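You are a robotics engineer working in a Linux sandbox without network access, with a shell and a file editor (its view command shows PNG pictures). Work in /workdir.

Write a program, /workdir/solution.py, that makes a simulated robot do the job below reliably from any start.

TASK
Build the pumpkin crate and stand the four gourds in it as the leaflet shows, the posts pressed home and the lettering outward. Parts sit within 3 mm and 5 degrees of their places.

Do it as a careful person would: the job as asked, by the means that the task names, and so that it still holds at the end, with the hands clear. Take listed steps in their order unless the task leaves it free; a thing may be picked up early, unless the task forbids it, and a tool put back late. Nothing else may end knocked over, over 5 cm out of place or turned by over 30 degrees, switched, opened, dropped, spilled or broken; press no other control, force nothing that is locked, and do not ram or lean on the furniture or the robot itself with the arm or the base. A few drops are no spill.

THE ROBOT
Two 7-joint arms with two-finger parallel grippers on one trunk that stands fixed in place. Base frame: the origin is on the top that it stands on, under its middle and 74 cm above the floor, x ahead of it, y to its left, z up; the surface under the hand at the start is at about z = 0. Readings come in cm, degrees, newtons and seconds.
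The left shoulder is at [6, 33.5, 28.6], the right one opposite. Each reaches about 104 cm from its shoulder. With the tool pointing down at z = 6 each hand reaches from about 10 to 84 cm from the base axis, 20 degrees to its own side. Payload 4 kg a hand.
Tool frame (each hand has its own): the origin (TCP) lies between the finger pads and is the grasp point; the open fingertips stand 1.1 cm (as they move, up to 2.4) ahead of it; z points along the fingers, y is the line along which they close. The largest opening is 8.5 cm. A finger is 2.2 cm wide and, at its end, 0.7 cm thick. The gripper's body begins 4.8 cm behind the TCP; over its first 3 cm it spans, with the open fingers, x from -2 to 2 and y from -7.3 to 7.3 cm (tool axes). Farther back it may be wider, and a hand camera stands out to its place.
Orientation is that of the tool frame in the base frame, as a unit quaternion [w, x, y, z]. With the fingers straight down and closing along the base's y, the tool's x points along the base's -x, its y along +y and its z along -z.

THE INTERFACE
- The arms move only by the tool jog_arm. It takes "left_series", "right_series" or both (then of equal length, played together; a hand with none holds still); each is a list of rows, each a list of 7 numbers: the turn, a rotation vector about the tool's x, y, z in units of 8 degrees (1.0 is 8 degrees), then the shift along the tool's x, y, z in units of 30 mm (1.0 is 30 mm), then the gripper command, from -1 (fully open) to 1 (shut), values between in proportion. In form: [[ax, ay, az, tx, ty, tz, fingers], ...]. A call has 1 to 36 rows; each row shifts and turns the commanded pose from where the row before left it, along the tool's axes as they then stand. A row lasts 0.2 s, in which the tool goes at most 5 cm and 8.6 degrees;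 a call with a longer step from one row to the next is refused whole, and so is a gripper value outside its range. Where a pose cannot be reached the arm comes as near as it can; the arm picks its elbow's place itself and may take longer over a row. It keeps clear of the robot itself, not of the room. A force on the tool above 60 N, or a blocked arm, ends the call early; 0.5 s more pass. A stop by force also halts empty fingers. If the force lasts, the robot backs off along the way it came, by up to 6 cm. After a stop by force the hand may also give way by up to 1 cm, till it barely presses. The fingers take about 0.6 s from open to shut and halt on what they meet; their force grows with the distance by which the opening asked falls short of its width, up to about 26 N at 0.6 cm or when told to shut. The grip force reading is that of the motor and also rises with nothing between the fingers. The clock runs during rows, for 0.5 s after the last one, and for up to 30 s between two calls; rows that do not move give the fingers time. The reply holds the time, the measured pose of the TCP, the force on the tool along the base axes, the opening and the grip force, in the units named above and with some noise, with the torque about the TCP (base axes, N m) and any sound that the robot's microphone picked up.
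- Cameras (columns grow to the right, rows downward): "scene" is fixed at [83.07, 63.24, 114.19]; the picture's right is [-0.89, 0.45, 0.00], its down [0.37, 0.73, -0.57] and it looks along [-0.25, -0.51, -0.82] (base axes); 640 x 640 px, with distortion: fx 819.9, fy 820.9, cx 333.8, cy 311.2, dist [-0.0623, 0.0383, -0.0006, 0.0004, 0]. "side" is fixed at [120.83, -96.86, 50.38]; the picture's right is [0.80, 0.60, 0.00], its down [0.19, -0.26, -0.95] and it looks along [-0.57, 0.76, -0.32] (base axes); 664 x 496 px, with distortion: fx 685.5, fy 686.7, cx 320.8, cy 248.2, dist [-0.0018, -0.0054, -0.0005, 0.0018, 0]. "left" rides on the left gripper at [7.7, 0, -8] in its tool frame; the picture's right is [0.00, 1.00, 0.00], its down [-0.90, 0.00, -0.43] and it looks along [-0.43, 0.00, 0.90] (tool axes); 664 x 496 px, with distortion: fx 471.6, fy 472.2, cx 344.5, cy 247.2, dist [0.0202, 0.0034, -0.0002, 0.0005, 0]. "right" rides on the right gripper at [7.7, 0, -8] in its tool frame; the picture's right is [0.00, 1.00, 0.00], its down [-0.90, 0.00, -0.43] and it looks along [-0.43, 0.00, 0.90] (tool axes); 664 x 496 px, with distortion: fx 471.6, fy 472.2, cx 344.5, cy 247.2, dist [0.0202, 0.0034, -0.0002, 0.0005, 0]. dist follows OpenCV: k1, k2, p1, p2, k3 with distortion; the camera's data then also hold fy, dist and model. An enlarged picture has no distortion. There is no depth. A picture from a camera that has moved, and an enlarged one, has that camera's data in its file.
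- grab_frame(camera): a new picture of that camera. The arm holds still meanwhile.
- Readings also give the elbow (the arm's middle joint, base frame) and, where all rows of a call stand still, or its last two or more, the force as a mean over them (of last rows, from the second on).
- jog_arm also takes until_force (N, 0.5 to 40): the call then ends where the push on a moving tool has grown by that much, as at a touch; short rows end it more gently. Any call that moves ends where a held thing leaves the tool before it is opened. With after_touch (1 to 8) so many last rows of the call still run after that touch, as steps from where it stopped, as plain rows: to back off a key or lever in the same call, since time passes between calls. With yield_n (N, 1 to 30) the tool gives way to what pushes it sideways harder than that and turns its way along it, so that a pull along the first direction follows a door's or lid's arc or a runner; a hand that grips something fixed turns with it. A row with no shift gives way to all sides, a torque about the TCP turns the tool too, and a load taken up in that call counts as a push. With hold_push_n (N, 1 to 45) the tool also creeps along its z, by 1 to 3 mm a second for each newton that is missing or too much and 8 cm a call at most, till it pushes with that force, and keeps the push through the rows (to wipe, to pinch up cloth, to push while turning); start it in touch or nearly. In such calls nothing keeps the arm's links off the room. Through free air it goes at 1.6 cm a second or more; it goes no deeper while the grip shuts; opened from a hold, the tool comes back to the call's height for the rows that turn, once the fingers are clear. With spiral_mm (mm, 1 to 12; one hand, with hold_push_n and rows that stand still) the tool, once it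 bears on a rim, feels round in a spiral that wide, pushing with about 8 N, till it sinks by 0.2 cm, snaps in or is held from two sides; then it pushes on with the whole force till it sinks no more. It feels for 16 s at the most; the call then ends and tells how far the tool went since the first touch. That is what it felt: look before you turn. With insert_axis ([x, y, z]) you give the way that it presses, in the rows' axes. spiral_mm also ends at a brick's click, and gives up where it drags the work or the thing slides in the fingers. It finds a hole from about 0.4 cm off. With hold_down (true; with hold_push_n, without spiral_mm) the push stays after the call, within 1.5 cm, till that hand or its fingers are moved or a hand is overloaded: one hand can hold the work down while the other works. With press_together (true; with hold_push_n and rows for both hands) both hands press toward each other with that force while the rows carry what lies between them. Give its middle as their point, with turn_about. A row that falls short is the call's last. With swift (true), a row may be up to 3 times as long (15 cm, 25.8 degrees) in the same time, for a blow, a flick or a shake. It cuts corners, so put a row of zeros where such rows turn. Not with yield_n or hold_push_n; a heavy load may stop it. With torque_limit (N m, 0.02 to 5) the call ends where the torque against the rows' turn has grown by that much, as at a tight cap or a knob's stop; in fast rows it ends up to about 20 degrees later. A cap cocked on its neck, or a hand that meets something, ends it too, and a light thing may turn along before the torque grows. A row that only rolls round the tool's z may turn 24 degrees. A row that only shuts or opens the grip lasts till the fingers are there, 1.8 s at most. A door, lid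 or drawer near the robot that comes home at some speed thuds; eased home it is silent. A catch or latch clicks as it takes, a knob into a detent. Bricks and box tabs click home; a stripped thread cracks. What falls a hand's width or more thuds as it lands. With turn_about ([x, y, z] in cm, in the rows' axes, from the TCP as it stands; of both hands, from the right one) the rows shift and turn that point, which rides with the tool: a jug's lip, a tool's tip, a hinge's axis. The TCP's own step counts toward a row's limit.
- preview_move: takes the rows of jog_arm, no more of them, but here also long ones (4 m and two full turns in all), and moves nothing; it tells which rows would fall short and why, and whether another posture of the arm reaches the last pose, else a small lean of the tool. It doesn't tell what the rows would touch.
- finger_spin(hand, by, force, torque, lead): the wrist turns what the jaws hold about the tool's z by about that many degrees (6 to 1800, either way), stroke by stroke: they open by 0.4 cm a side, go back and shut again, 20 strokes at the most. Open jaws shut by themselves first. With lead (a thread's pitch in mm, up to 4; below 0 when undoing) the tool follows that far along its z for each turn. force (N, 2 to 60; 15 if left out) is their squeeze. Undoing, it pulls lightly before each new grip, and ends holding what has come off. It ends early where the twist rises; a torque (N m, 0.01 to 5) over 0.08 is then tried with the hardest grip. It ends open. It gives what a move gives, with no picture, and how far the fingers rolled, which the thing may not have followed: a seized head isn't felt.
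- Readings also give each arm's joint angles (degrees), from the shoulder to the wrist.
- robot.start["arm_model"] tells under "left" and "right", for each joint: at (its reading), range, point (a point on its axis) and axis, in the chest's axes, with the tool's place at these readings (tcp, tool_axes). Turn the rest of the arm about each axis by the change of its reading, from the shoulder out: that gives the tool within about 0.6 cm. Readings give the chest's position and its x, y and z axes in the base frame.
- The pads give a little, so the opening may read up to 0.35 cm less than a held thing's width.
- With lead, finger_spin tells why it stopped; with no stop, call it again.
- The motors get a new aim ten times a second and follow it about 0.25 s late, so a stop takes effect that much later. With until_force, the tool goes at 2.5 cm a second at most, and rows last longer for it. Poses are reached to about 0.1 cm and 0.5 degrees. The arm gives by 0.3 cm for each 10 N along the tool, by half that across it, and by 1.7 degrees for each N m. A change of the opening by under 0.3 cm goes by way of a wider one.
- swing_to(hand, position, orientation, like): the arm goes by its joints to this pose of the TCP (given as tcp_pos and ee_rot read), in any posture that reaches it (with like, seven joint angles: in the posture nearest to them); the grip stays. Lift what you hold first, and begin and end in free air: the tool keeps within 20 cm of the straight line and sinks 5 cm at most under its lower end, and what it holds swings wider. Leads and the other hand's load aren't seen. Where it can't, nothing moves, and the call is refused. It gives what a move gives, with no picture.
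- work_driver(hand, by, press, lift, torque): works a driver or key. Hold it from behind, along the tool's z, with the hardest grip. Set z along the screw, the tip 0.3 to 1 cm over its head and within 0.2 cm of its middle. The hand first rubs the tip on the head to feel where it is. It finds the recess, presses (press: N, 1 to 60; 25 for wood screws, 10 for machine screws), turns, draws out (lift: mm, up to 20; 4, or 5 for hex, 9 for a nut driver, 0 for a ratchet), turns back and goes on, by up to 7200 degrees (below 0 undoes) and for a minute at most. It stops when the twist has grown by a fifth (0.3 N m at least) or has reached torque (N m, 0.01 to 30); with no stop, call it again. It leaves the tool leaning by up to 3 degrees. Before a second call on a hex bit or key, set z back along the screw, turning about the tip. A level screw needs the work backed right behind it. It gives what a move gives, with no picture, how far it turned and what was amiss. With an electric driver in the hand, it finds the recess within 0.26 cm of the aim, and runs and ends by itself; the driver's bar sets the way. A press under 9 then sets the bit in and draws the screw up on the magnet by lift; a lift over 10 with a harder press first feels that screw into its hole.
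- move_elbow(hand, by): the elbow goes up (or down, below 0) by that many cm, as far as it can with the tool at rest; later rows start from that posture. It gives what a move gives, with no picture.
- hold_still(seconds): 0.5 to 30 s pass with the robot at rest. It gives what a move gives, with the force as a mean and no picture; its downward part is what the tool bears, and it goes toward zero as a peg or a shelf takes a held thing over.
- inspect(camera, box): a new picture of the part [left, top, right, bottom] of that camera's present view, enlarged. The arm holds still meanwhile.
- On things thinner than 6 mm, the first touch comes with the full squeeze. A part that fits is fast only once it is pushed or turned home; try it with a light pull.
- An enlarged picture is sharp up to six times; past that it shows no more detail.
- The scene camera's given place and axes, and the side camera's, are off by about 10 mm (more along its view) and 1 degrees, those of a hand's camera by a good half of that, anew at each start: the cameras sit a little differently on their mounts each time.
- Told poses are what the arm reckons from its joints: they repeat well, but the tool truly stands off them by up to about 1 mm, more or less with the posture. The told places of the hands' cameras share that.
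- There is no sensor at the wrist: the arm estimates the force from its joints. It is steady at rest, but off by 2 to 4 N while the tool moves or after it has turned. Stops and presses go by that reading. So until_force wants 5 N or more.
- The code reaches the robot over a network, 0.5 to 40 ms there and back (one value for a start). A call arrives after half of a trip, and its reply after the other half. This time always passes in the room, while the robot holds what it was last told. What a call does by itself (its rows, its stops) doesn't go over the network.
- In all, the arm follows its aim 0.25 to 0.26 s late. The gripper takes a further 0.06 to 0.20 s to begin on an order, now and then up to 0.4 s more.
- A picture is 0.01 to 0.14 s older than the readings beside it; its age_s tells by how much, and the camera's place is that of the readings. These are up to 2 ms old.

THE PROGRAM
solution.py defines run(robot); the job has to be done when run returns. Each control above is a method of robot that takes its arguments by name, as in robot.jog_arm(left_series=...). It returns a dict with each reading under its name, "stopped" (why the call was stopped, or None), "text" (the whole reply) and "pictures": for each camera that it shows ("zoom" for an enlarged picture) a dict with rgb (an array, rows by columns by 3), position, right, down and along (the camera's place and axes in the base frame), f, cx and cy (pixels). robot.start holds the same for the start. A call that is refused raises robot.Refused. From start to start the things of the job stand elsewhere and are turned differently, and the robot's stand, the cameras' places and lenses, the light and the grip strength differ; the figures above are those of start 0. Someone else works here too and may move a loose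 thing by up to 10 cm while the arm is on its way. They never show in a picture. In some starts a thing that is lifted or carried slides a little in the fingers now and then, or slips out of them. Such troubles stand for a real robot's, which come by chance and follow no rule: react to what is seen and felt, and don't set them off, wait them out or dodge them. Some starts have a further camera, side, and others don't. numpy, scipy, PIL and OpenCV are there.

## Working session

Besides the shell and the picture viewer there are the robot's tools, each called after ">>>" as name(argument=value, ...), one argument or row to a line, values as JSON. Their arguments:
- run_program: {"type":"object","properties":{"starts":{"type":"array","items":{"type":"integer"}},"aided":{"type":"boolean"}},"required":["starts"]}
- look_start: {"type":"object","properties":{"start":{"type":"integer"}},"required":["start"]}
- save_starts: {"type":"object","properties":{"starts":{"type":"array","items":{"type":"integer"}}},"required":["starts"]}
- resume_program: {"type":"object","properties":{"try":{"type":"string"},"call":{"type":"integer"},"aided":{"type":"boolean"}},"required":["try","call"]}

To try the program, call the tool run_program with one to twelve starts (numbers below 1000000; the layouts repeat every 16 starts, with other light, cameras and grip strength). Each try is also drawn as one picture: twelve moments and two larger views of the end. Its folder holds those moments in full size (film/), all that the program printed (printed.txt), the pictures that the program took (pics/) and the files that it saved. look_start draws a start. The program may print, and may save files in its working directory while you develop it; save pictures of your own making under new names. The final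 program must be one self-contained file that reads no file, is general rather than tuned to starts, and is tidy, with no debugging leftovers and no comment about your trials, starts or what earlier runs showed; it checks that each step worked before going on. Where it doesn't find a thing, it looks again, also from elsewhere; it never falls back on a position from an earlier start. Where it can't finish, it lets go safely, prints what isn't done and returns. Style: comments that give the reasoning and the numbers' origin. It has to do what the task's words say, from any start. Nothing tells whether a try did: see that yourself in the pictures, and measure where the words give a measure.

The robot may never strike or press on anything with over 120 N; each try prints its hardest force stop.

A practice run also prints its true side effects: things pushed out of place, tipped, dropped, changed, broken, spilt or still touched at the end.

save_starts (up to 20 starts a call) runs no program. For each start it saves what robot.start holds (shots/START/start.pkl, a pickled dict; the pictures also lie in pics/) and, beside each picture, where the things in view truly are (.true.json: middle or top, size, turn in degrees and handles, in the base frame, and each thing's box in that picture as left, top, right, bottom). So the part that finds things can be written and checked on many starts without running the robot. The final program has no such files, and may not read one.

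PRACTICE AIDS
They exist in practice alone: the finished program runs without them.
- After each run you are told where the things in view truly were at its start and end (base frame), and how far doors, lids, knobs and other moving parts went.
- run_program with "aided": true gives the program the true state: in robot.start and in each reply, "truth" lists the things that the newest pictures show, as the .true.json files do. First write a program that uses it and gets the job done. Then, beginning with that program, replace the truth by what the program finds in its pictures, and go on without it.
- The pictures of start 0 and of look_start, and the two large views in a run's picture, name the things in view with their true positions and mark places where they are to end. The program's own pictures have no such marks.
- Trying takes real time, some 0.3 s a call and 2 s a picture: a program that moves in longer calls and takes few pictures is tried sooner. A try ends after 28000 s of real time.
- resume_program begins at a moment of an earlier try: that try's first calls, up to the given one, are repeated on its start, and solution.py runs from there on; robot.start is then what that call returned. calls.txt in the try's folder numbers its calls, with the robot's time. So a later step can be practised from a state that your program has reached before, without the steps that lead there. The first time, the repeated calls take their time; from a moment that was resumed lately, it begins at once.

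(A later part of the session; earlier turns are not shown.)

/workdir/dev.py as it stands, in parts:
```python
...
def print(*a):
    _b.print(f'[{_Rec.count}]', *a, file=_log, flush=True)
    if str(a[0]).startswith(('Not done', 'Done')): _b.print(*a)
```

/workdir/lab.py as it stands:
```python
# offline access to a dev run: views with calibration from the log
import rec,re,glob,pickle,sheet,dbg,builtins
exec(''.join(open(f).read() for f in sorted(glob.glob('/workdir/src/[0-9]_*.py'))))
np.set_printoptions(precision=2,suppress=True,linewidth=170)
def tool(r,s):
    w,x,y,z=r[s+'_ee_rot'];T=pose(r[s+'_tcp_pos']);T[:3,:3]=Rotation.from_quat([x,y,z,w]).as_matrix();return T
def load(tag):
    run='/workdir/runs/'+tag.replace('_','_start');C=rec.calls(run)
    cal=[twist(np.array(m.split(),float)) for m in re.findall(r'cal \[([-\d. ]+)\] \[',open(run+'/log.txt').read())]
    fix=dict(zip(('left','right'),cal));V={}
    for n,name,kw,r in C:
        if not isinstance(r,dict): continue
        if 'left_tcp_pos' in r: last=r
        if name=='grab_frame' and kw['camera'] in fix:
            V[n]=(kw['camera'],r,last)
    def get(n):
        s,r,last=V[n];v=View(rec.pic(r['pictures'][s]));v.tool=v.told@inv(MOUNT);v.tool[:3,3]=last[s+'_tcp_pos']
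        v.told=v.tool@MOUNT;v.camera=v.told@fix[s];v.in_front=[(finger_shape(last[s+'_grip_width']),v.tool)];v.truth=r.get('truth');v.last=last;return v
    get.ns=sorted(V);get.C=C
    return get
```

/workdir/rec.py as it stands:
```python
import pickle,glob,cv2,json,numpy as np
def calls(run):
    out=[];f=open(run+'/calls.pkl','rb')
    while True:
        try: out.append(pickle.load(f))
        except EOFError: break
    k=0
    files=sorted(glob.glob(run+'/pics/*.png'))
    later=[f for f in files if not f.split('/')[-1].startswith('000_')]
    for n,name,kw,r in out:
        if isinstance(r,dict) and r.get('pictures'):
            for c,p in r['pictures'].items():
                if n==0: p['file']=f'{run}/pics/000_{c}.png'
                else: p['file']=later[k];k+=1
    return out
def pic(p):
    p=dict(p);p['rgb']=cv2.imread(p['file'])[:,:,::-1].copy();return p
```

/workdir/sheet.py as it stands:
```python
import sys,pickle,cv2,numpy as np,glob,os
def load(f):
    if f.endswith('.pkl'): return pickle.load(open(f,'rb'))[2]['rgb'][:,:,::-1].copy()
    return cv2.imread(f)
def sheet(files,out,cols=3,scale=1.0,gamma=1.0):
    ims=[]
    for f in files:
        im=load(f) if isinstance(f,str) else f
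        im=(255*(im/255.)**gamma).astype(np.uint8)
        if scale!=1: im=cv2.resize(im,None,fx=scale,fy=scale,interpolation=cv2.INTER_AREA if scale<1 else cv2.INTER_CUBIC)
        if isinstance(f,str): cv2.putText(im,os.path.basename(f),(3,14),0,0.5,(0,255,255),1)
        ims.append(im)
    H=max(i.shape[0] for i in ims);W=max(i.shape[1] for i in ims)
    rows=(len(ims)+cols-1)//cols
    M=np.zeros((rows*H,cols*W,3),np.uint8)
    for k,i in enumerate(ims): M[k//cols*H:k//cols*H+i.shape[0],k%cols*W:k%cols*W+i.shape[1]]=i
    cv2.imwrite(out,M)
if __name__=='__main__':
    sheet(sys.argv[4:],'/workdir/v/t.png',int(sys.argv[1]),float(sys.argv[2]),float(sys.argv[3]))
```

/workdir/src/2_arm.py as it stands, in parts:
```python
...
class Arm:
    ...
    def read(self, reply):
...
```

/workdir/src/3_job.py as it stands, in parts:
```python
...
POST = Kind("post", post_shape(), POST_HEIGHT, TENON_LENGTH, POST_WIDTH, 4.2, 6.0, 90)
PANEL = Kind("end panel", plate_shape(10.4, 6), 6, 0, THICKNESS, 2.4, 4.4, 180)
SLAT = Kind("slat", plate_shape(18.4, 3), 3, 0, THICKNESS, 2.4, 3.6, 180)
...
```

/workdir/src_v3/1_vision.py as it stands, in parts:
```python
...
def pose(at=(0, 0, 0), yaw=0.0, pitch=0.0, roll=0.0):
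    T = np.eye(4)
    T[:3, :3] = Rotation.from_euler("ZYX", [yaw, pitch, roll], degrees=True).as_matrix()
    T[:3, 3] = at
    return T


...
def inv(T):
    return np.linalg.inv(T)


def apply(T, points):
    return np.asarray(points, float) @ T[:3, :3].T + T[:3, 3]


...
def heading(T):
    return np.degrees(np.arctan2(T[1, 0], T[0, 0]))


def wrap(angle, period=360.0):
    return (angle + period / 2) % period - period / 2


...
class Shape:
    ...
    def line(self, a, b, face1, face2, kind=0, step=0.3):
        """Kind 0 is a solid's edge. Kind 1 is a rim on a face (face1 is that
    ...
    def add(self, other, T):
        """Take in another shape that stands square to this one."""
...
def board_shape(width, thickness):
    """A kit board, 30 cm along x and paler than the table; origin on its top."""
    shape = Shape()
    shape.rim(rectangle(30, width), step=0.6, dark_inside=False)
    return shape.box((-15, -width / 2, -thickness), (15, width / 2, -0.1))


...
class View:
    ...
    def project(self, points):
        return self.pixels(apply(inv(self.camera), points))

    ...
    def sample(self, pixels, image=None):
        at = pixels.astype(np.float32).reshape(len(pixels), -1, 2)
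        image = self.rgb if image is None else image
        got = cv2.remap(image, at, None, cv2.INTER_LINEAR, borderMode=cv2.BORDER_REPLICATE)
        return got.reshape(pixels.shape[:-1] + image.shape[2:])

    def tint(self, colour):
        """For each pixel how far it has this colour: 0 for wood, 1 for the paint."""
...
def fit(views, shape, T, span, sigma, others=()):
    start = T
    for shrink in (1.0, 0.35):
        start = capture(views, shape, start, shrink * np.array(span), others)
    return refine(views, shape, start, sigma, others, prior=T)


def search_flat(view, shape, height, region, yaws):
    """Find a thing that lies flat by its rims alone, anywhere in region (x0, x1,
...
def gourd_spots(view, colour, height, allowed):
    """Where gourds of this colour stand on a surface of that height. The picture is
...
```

View /workdir/v/a.png

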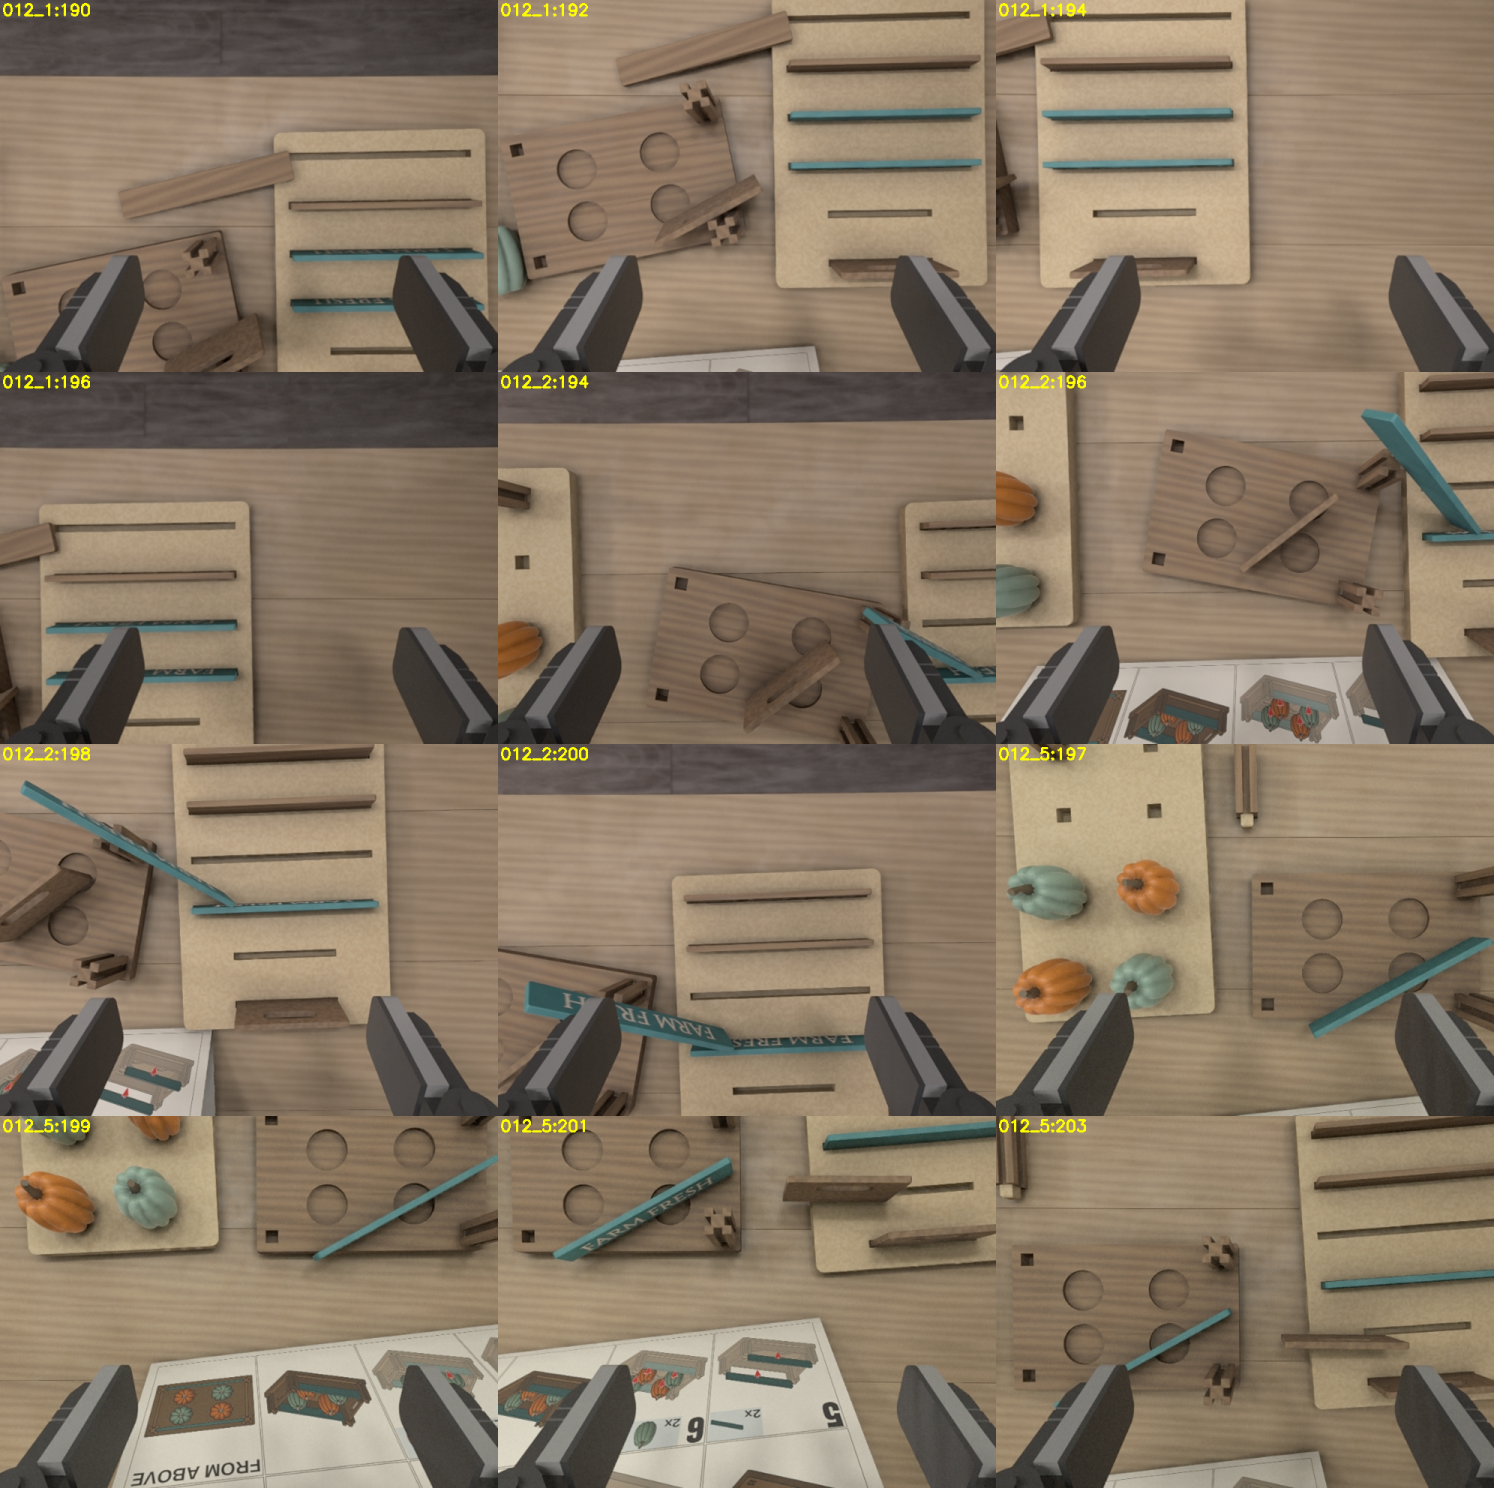

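View /workdir/v/b.png

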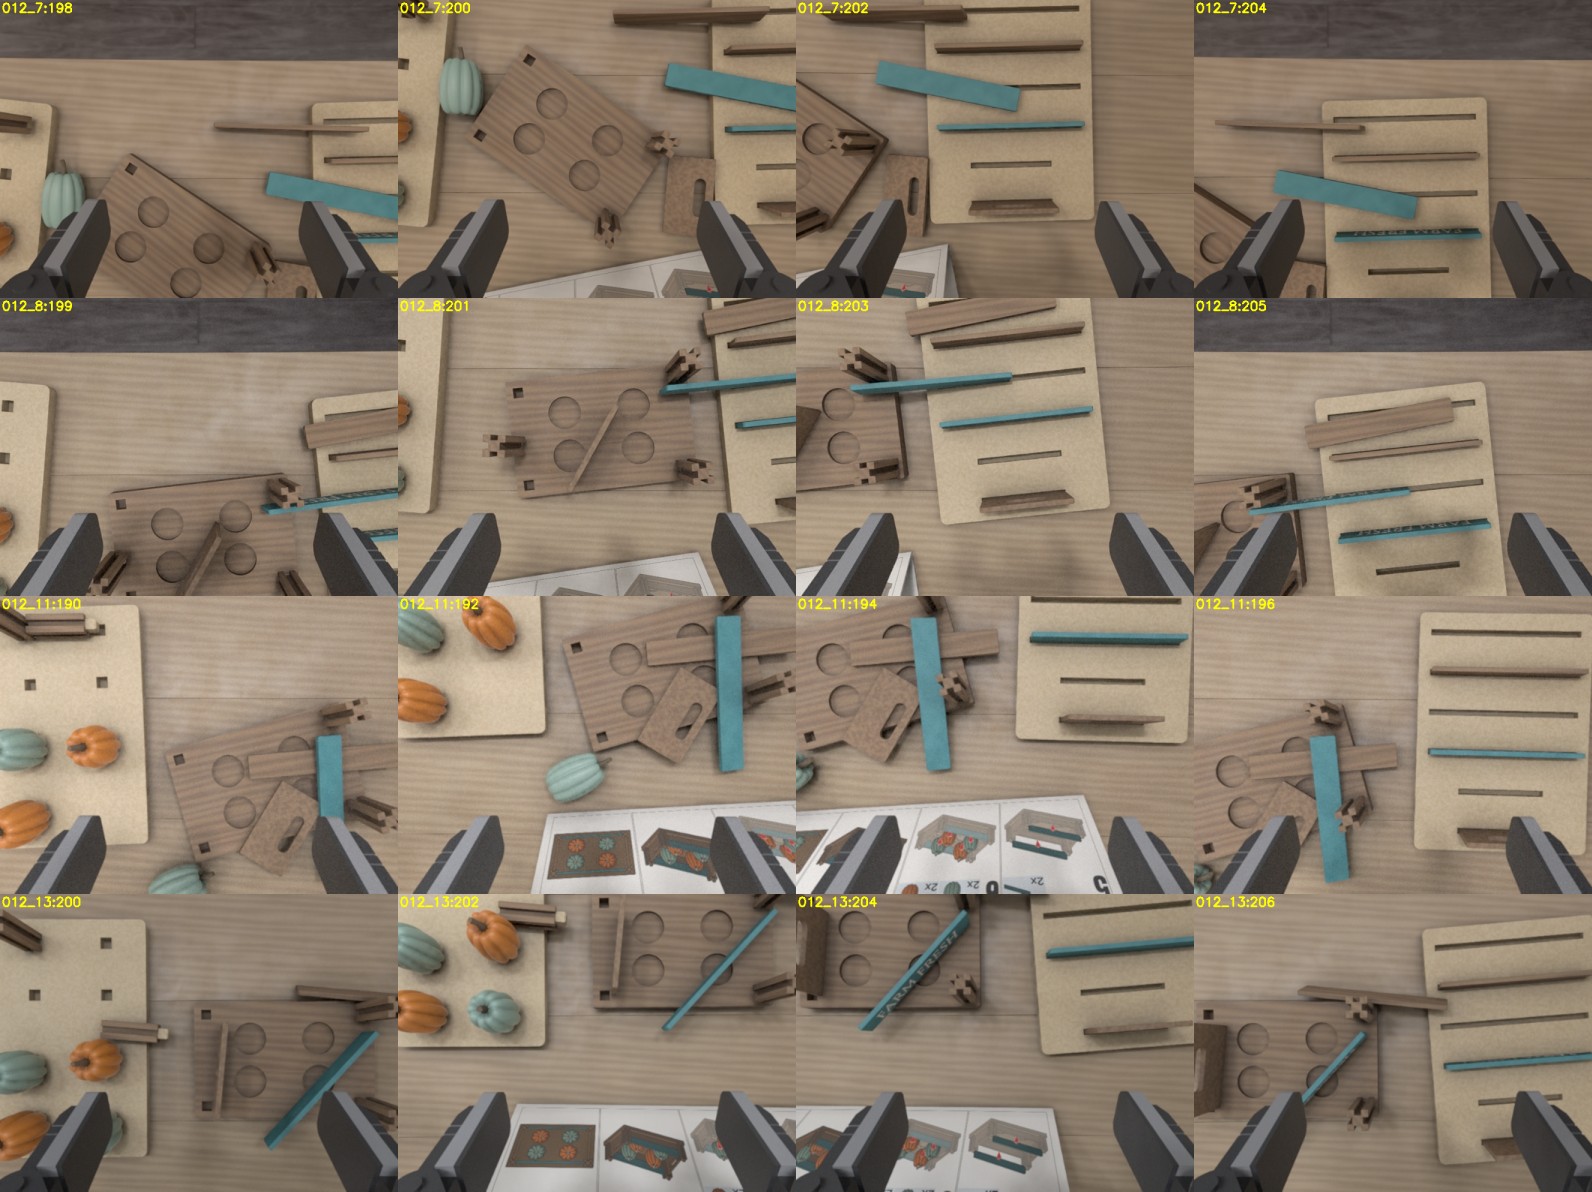

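```bash
cd /workdir && grep -c BLOCKED runs/011_start*/log.txt | tr '\n' ' '; echo; grep -h "seated" runs/011_start*/log.txt | awk '{print $3,$4,$5}' | tr -d '[]' | tr '\n' ';' ; echo; for s in 3 6 7 9 10 13 14 15 18; do grep -h -A1 -E "seen (slat|end)" runs/011_start$s/log.txt | grep -B1 "in hand" | grep -v '^--' | paste - - | sed 's/  */ /g' | awk -v s=$s '{print s,$0}'; done | sed 's/end panel/panel/' | python3 -c "
import sys,re,numpy as np
R=[]
for l in sys.stdin:
    m=re.findall(r'\[([-\d. ]+)\]',l);a=[x for x in m if len(x.split())==6];sh=re.search(r'\] ([\d.]+) (\d+)',l)
    d=np.array(a[0].split(),float);h=np.array(a[1].split(),float);R.append((l.split()[0],m[0],'panel' in l,d[[0,2,4]],h[[0,2,4]],float(sh[1]),int(sh[2])))
print(len(R))
for r in R:
    if abs(r[3][0])>.1 or abs(r[3][1])>.15 or abs(r[3][2])>1 or r[5]<.8: print(*r)
"; cat moved.py
```

```text
runs/011_start10/log.txt:1 runs/011_start11/log.txt:0 runs/011_start12/log.txt:0 runs/011_start13/log.txt:0 runs/011_start14/log.txt:0 runs/011_start15/log.txt:0 runs/011_start18/log.txt:0 runs/011_start20/log.txt:0 runs/011_start3/log.txt:0 runs/011_start6/log.txt:0 runs/011_start7/log.txt:0 runs/011_start9/log.txt:0 
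 0.03 -0.03;-0.02 -0.04 ;-0.05 -0.05 ; 0.02 -0.01;0. 0.01 ;-0.07 -0.07 ;-0. 0. ;-0.03 -0. ;-0. -0.01 ;0.03 0.01 ;-0.02 -0.04 ;-0.1 0.05 ;0.02 0.03 ;-0.05 -0.03 ;-0.05 -0.02 ;0. 0.01 ; 0.03 -0.05;0.01 0.01 ;-0.03 -0.01 ; 0.01 -0.;-0.04 -0.01 ;0. 0.01 ;-0.01 -0.03 ;-0.08 -0.06 ;-0.01 -0.06 ;-0.07 -0.02 ;-0.06 -0.01 ;-0. -0.01 ;0.02 0.01 ;-0.12 -0.08 ;0.07 0.03 ;-0.08 -0.01 ;-0.07 -0.07 ;-0.02 -0.05 ;0.01 0.02 ;-0.1 0.03 ;-0.02 -0.03 ;-0.08 -0.01 ; 0. -0.04; 0.02 -0.02; 0.03 -0.04;-0.09 -0.04 ; 0.02 -0.04;-0. 0.01 ;-0.08 -0.05 ;-0.03 0.02 ;-0.95 -0.81 ;-0.02 -0.01 ;-0.03 0.06 ; 0.01 -0.01; 0. -0.03;-0.02 0.01 ;-0.03 -0.03 ; 0.04 -0.07;-0.03 -0.06 ;-0.02 -0.03 ;
165
6 213 False [ 0.05  0.01 -1.11] [ 0.05  0.06 -1.19] 0.99 85
6 240 False [-0.01 -0.   -0.19] [-0.01 -0.   -0.19] 0.73 63
7 136 True [-0.22  0.02 -0.56] [-0.22  0.02 -0.56] 0.73 66
7 139 True [0.17 0.01 0.21] [-0.04  0.03 -0.35] 0.94 81
9 299 False [ 0.03 -0.16 -0.48] [ 0.12 -0.13 -0.86] 1.0 91
10 272 False [-0.03 -0.2   1.37] [-0.05 -0.21  1.43] 0.79 89
10 277 False [ 0.05  0.2  -1.49] [ 0.01 -0.02 -0.06] 0.99 87
13 205 False [ 0.11 -0.12 -1.65] [ 0.11 -0.12 -1.65] 0.84 87
13 208 False [-0.05  0.17  1.24] [ 0.06  0.05 -0.41] 1.0 111
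13 241 False [ 0.2  -0.   -0.26] [ 0.2  -0.   -0.26] 0.82 69
13 289 False [ 0.12  0.12 -0.31] [ 0.12  0.12 -0.31] 0.9 95
14 203 False [-0.   -0.8   0.08] [-0.   -0.8   0.08] 0.94 122
18 201 False [-0.04 -0.6  -0.15] [-0.04 -0.6  -0.15] 0.98 117
18 236 False [ 0.01 -0.37 -0.48] [ 0.01 -0.37 -0.48] 0.82 77
import rec,sys,numpy as np
for run in sys.argv[1:]:
    C=rec.calls(run);seen={}
    for n,name,kw,r in C:
        if not isinstance(r,dict): continue
        if 'left_tcp_pos' in r: last=r
        if r.get('pictures') and r.get('truth'):
            for t in r['truth']:
                if t['name'] in('resin gourd','crate floor','crate post board','slotted slat board'):
                    k=(t['name'],round(t['yaw']/25) if 'gourd' in t['name'] else 0)
                    c=np.array(t['centre'])
                    if k in seen and np.linalg.norm(seen[k][1]-c)>1 and c[2]<6.2 and c[2]!=5.6 and abs(c[2]-seen[k][1][2])<.1: print(run,k,seen[k],'->',n,c,last['time_s'])
                    seen[k]=(n,c)
```

```bash
cd /workdir && python - <<'E'
from lab import *
g=load('012_2');last=None
for n,name,kw,r in g.C:
    if isinstance(r,dict) and r.get('truth'):
        for t in r['truth']:
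            if 'slat board' in t['name']:
                c=(t['centre'],t['yaw'])
                if c!=last: print(n,c)
                last=c
import json
for s in range(16):
    T=json.load(open(glob.glob(f'shots/{s}/pics/*scene.true.json')[0]))
    T=T if isinstance(T,list) else T.get('things',T)
    print(s,sorted(set(t['name'] for t in T)-{'crate floor','plain slat','lettered slat','crate end panel','resin gourd','grooved corner post'}),[(t['centre'][:2],t['size'],t['yaw']) for t in T if 'leaf' in t['name'] or 'card' in t['name']])
E
python sheet.py 4 0.55 0.7 shots/{0,1,2,3,4,5,6,7,8,9,10,11}/pics/*scene.png
```

```text
0 ([45.6, -31.2, 0.8], 90.0)
184 ([45.5, -31.2, 0.8], 90.0)
188 ([43.5, -30.5, 0.8], 92.0)
0 ['slotted slat board'] []
1 ['slotted slat board'] []
2 ['slotted slat board'] []
3 ['slotted slat board'] []
4 ['crate post board'] []
5 ['crate leaflet'] [([18.7, -0.4], [42.0, 19.3, 26.5], 97.0)]
6 ['crate post board'] []
7 ['crate post board'] []
8 ['slotted slat board'] []
9 ['slotted slat board'] []
10 ['slotted slat board'] []
11 ['crate post board'] []
12 ['slotted slat board'] []
13 ['slotted slat board'] []
14 ['crate post board'] []
15 ['crate post board'] []
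```

```bash
cd /workdir && sed -n '/^\[16[5-9]\]/,$p' runs/012_start2/log.txt | head -40; python - <<'E'
from lab import *
g=load('012_2')
for n,name,kw,r in g.C[180:194]:
    if isinstance(r,dict) and 'right_tcp_pos' in r: print(n,name,len(kw.get('right_series',[])),r['time_s'],r['right_tcp_pos'],r['right_contact_force'],r['right_grip_width'],r.get('stopped'),r.get('heard'))
    else: print(n,name)
E
```

```text
[165] WALL slat teal [0.  5.8 3. ]
[171]    fit slat [0.   0.04 0.   0.   0.   0.05] 0.97 146
[171]    lettering {np.float64(-1.0): np.float32(0.19227576), np.float64(1.0): np.float32(0.9343586)}
[178]    fit slat [-0.03 -0.02  0.    0.    0.   -0.05] 0.98 144
[182]    fit slat [-0.    0.03  0.    0.    0.   -0.  ] 1.0 42
[183]    grip 0.59 [ 1.8  0.6 -0.8]
[183]    off [-0.14 -0.1  -0.01 -0.08  0.24  0.06]
[184]    lifted 0.59 [ 1.7 -0.2 -0.2] None
[184]    plan 14
[188]    DROPPED
[188]    TROUBLE the right arm was stopped: the held thing left the tool [ 46.19 -15.41  14.67]
[200] real time 442
180 move_elbow 0 290.7 [48.08, -31.14, 7.54] [1.1, 0.6, -1.2] 2.35 None None
181 jog_arm 6 292.4 [48.0, -31.11, 4.12] [1.2, 0.9, -1.3] 2.35 None None
182 grab_frame
183 jog_arm 1 293.6 [48.01, -31.11, 4.11] [1.8, 0.6, -0.8] 0.59 None None
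184 jog_arm 7 295.5 [48.04, -31.17, 6.13] [1.7, -0.2, -0.2] 0.59 None None
185 jog_arm 8 297.6 [48.05, -31.19, 14.35] [2.7, 0.5, -3.2] 0.59 None None
186 jog_arm 10 300.1 [48.14, -18.13, 14.4] [1.2, -0.3, -0.6] 0.59 None None
187 jog_arm 7 302.0 [45.95, -15.26, 14.45] [3.3, -0.2, -1.0] 1.6 None None
188 jog_arm 1 303.1 [46.19, -15.41, 14.67] [6.2, -0.6, -1.0] 0.81 None None
189 jog_arm 1 304.9 [46.36, -15.44, 14.71] [1.7, -1.0, -1.6] 2.41 None None
190 jog_arm 1 306.2 [46.38, -15.41, 14.81] [0.8, 2.1, -1.9] 8.51 None None
191 jog_arm 16 309.9 [49.64, -3.43, 26.89] [3.1, -0.2, -2.1] 8.51 None None
192 jog_arm 4 311.2 [49.8, -3.47, 26.98] [2.0, -0.5, -1.9] 8.51 None None
193 move_elbow 0 313.5 [49.83, -3.49, 26.95] [3.1, 0.0, -1.3] 8.51 None None
```

View /workdir/v/t.png

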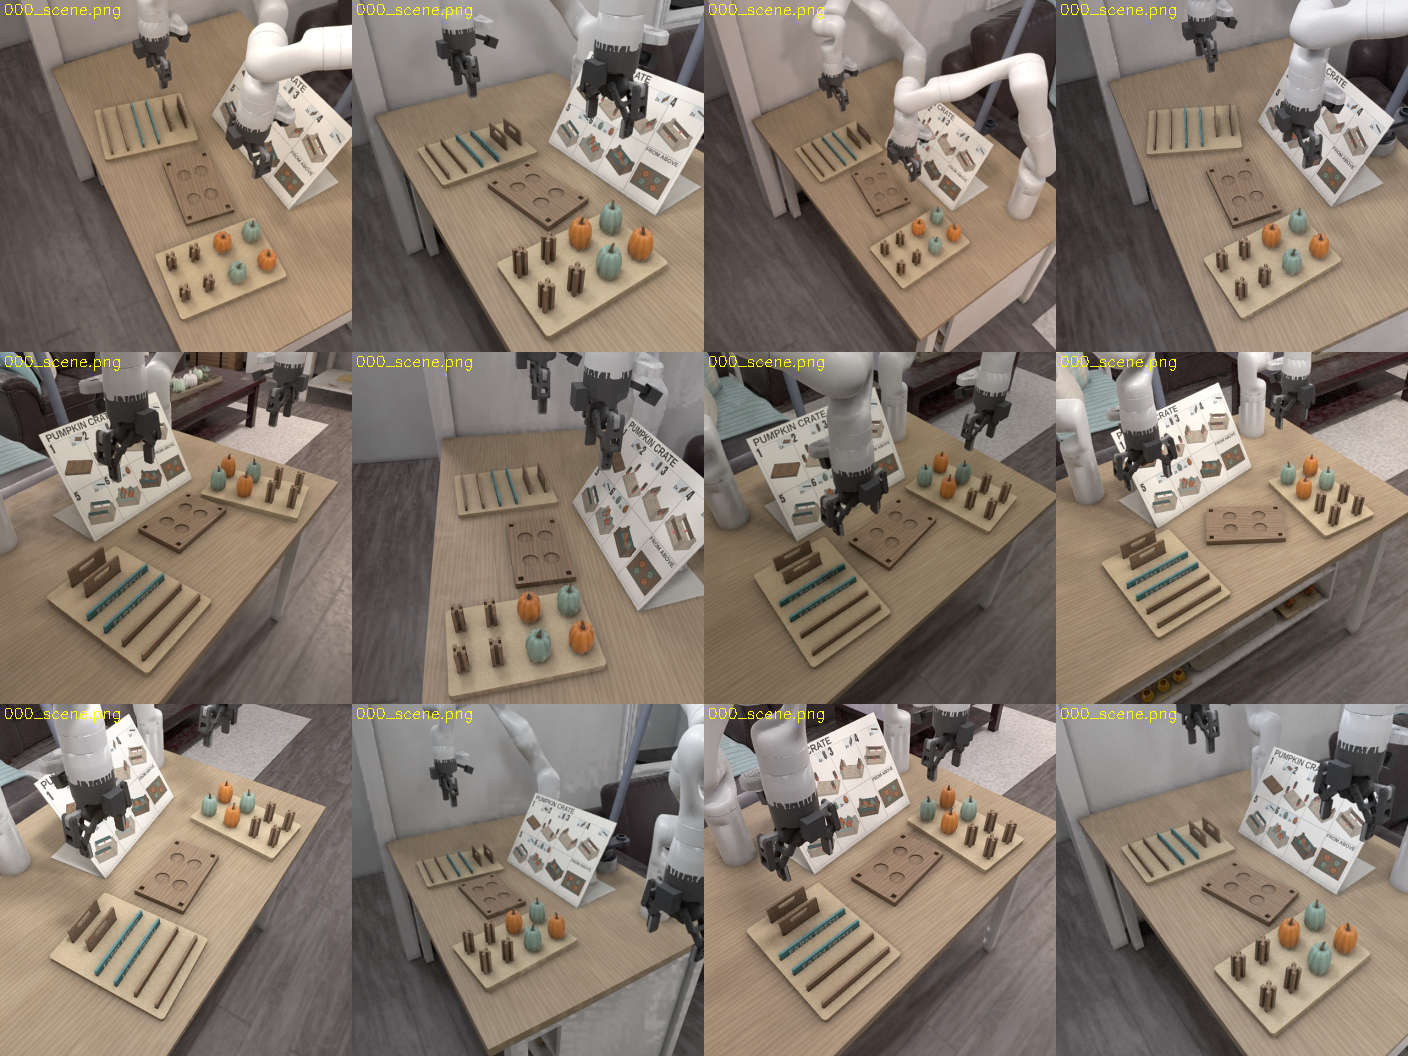

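```bash
cd /workdir && cat > t10.py <<'E'
from lab import *
import time
homes=[[(POST,pose((a,b,0))) for a in (5.5,12) for b in (-4.5,4.5)],
       [(PANEL if a<-5 else SLAT,pose((a,0,-1),90)) for a in (-7.5,-12.5,12.5,7.5,2.5,-2.5)]]
for run in sorted(glob.glob('runs/01[12]_*')):
    tag=run[5:].replace('_start','_');g=load(tag)
    ns=[int(m) for m in re.findall(r'\[(\d+)\]    board',open(run+'/log.txt').read())]
    out=[tag]
    for k,n in enumerate(ns[:2]):
        v=g(n);w,th=((19,1.8),(21.5,1.5))[k];sign=1-2*k
        shape=board_shape(w,th);t0=time.time()
        T=search_flat(v,shape,th,(32,66,*sorted((10*sign,50*sign))),np.arange(-60,60,2))
        full=board_shape(w,th)
        for kind,h in homes[k]: full.add(kind.shape,h)
        fs=[fit([v],full,T@pose((dx,0,0),turn),[1.2,0.5,0,0,0,2],[2,1,0,0,0,3]) for turn in (0,180) for dx in (-2.2,0,2.2)]
        f=max(fs,key=lambda f:f.count*f.share)
        tr=[t for t in v.truth if 'board' in t['name'] and t['centre'][1]*sign>0][0]
        out+=[f.T[:2,3]-tr['centre'][:2],round(wrap(heading(f.T)-tr['yaw']+90,180),1),round(f.share,2),f.count,'flip',max(x.count for x in fs[3:]),round(time.time()-t0,1)]
        if k==0:
            out+=[[len(gourd_spots(v,c,1.8,lambda p:p[...,1]>-60)) for c in('orange','green')]]
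        else:
            out+=[np.array([v.sample(v.project(apply(f.T@h,[(x,0,3) for x in range(-6,7)])),v.tint('teal')).mean() for kind,h in homes[1][2:]])]
    print(*out)
E
python t10.py
```

```text
Traceback (most recent call last):
  File "/workdir/t10.py", line 17, in <module>
    tr=[t for t in v.truth if 'board' in t['name'] and t['centre'][1]*sign>0][0]
       ~~~~~~~~~~~~~~~~~~~~~~~~~~~~~~~~~~~~~~~~~~~~~~~~~~~~~~~~~~~~~~~~~~~~~~^^^
IndexError: list index out of range
```

```bash
cd /workdir && sed -i "s/tr=\[t for t in v.truth if/tr=[t for c in g.C if isinstance(c[3],dict) and c[0]<=n+60 for t in (c[3].get('truth') or []) if/" t10.py && python t10.py
```

```text
011_10 [0.08 0.08] -0.3 0.96 733 flip 268 2.3 [2, 2] [0.08 0.01] -0.2 0.9 600 flip 417 1.7 [-0.11 -0.11  1.13  1.13]
011_11 [-0.15  0.02] 0.6 0.91 696 flip 256 1.9 [2, 2] [-0.03 -0.12] -0.3 0.93 626 flip 408 1.7 [-0.09 -0.09  1.1   1.1 ]
011_12 [-0.05  0.04] -0.1 0.92 710 flip 271 1.7 [2, 2] [0.04 0.04] -0.5 0.96 687 flip 404 1.6 [-0.09 -0.1   1.13  1.14]
011_13 [-0.03 -0.04] 0.2 0.9 649 flip 325 1.9 [2, 2] [ 0.02 -0.06] 0.1 0.96 740 flip 430 1.7 [-0.09 -0.09  1.11  1.13]
011_14 [-0.13 -0.08] -0.1 0.93 730 flip 294 1.9 [2, 2] [-0.01 -0.13] 0.1 0.95 668 flip 388 2.3 [-0.11 -0.11  1.09  1.1 ]
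011_15 [0.05 0.07] 0.5 0.93 768 flip 343 2.5 [2, 2] [-0.1   0.05] 0.4 0.95 740 flip 441 2.5 [-0.09 -0.09  1.1   1.11]
011_18 [-0.01 -0.04] 0.5 0.93 600 flip 302 1.9 [2, 2] [-0.06 -0.  ] -0.2 0.97 594 flip 391 1.9 [-0.09 -0.1   1.13  1.13]
011_20 [-0.02 -0.05] 0.1 0.89 588 flip 345 2.2 [2, 2] [ 0.08 -0.02] -0.3 0.96 663 flip 410 2.0 [-0.09 -0.09  1.11  1.13]
011_3 [-0.09 -0.01] -0.5 0.9 590 flip 288 1.6 [2, 2] [-0.08 -0.02] -0.1 0.97 702 flip 377 1.6 [-0.09 -0.09  1.1   1.11]
011_6 [ 0.02 -0.03] 0.5 0.94 511 flip 310 2.2 [2, 2] [-0.02 -0.04] 0.1 0.96 633 flip 358 1.9 [-0.08 -0.09  1.11  1.1 ]
011_7 [0.   0.03] 0.2 0.91 707 flip 315 2.6 [2, 2] [ 0.03 -0.01] -0.2 0.93 664 flip 338 2.0 [-0.09 -0.09  1.11  1.12]
011_9 [0.05 0.01] -0.3 0.92 754 flip 340 2.0 [2, 2] [0.02 0.01] -0.2 0.94 738 flip 457 1.8 [-0.09 -0.09  1.13  1.14]
012_1 [0.02 0.1 ] -0.2 0.92 708 flip 264 1.7 [2, 2] [-0.   -0.04] 0.0 0.95 734 flip 409 1.5 [-0.08 -0.08  1.09  1.11]
012_11 [-0.13  0.04] 0.5 0.91 685 flip 255 1.5 [2, 2] [ 0.01 -0.16] -0.3 0.96 641 flip 399 1.3 [-0.09 -0.09  1.09  1.1 ]
012_13 [-0.03 -0.04] 0.2 0.9 644 flip 315 1.5 [2, 2] [ 0.03 -0.05] 0.1 0.95 734 flip 428 1.4 [-0.09 -0.09  1.11  1.13]
012_14 [-0.12 -0.08] -0.1 0.93 724 flip 286 1.4 [2, 2] [-0.03 -0.15] 0.0 0.95 672 flip 381 1.6 [-0.11 -0.11  1.09  1.1 ]
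012_2 [0.05 0.14] 0.4 0.94 600 flip 326 1.5 [2, 2] [-0.01  0.  ] -0.3 0.93 648 flip 371 1.5 [-0.09 -0.09  1.14  1.14]
012_5 [ 0.04 -0.03] 0.1 0.91 698 flip 277 1.6 [2, 2] [-0.02  0.04] 0.2 0.94 738 flip 428 1.4 [-0.09 -0.09  1.1   1.12]
012_7 [-0.    0.02] 0.3 0.9 702 flip 291 1.5 [2, 2] [-0.   -0.09] -0.1 0.94 662 flip 369 1.4 [-0.09 -0.09  1.1   1.12]
012_8 [-0.05  0.07] 0.3 0.94 810 flip 335 1.6 [2, 2] [-0.01 -0.03] -0.0 0.95 699 flip 428 1.4 [-0.11 -0.12  1.1   1.12]
```

```bash
cd /workdir && python -c "
import cv2,scipy,numpy;print(cv2.__version__,scipy.__version__,numpy.__version__);print(cv2.createLineSegmentDetector())" && python - <<'E'
from lab import *
# close looks at the panel's hole, the post's tenon and the gourd's stem
def rect(v,T,xs,zs,y):
    P=np.stack([*np.meshgrid(xs,zs)],-1);P=np.stack([P[...,0],np.full(P.shape[:2],y),P[...,1]],-1)
    im=v.sample(v.project(apply(T,P)));return (255*(im[:,:,::-1]/255)**.6).astype(np.uint8)
g=load('011_13');log=open('runs/011_start13/log.txt').read()
n=int(re.findall(r'\[(\d+)\]    fit end panel',log)[0]);ns=[m for m in g.ns if m<=n][-2:];vs=[g(m) for m in ns]
tr=[t for t in vs[0].truth if 'panel' in t['name']];print(tr)
t=max(tr,key=lambda t:t['centre'][0]);T=pose((*t['centre'][:2],.5),t['yaw'])
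f=fit(vs,PANEL.shape,T,[.3,.3,0,0,0,2],[1,1,0,0,0,3]);print(f.share)
ims=[]
for v in vs:
    s=np.sign(apply(inv(f.T),v.eye)[1]);im=rect(v,f.T,np.arange(-6,6,.02),np.arange(7,-.5,-.02),.3*s).copy()
    for x in range(-5,6): cv2.line(im,(int((x+6)/.02),0),(int((x+6)/.02),20),(0,255,255),1)
    for z in range(0,7): cv2.line(im,(0,int((7-z)/.02)),(20,int((7-z)/.02)),(0,255,255),1)
    ims.append(im)
g=load('012_7');ims.append(cv2.resize((255*(g(200).rgb[40:220,20:200,::-1]/255)**.6).astype(np.uint8),(375,375),interpolation=cv2.INTER_CUBIC))
g=load('012_5');ims.append(cv2.resize((255*(g(197).rgb[0:130,270:400,::-1]/255)**.6).astype(np.uint8),(375,375),interpolation=cv2.INTER_CUBIC))
sheet.sheet(ims,'v/t.png',2,1)
E
```

```text
4.12.0 1.16.1 2.3.5
< cv2.LineSegmentDetector 0x7f74bff9d7d0>
[{'name': 'crate end panel', 'centre': [43.0, -26.8, 3.5], 'size': [10.4, 0.6, 6.0], 'yaw': 94.0, 'tilt': 0, 'foot_top_z': [0.5, 6.5]}, {'name': 'crate end panel', 'centre': [38.1, -27.1, 3.5], 'size': [10.4, 0.6, 6.0], 'yaw': 94.0, 'tilt': 0, 'foot_top_z': [0.5, 6.5]}]
0.5210084033613446
```

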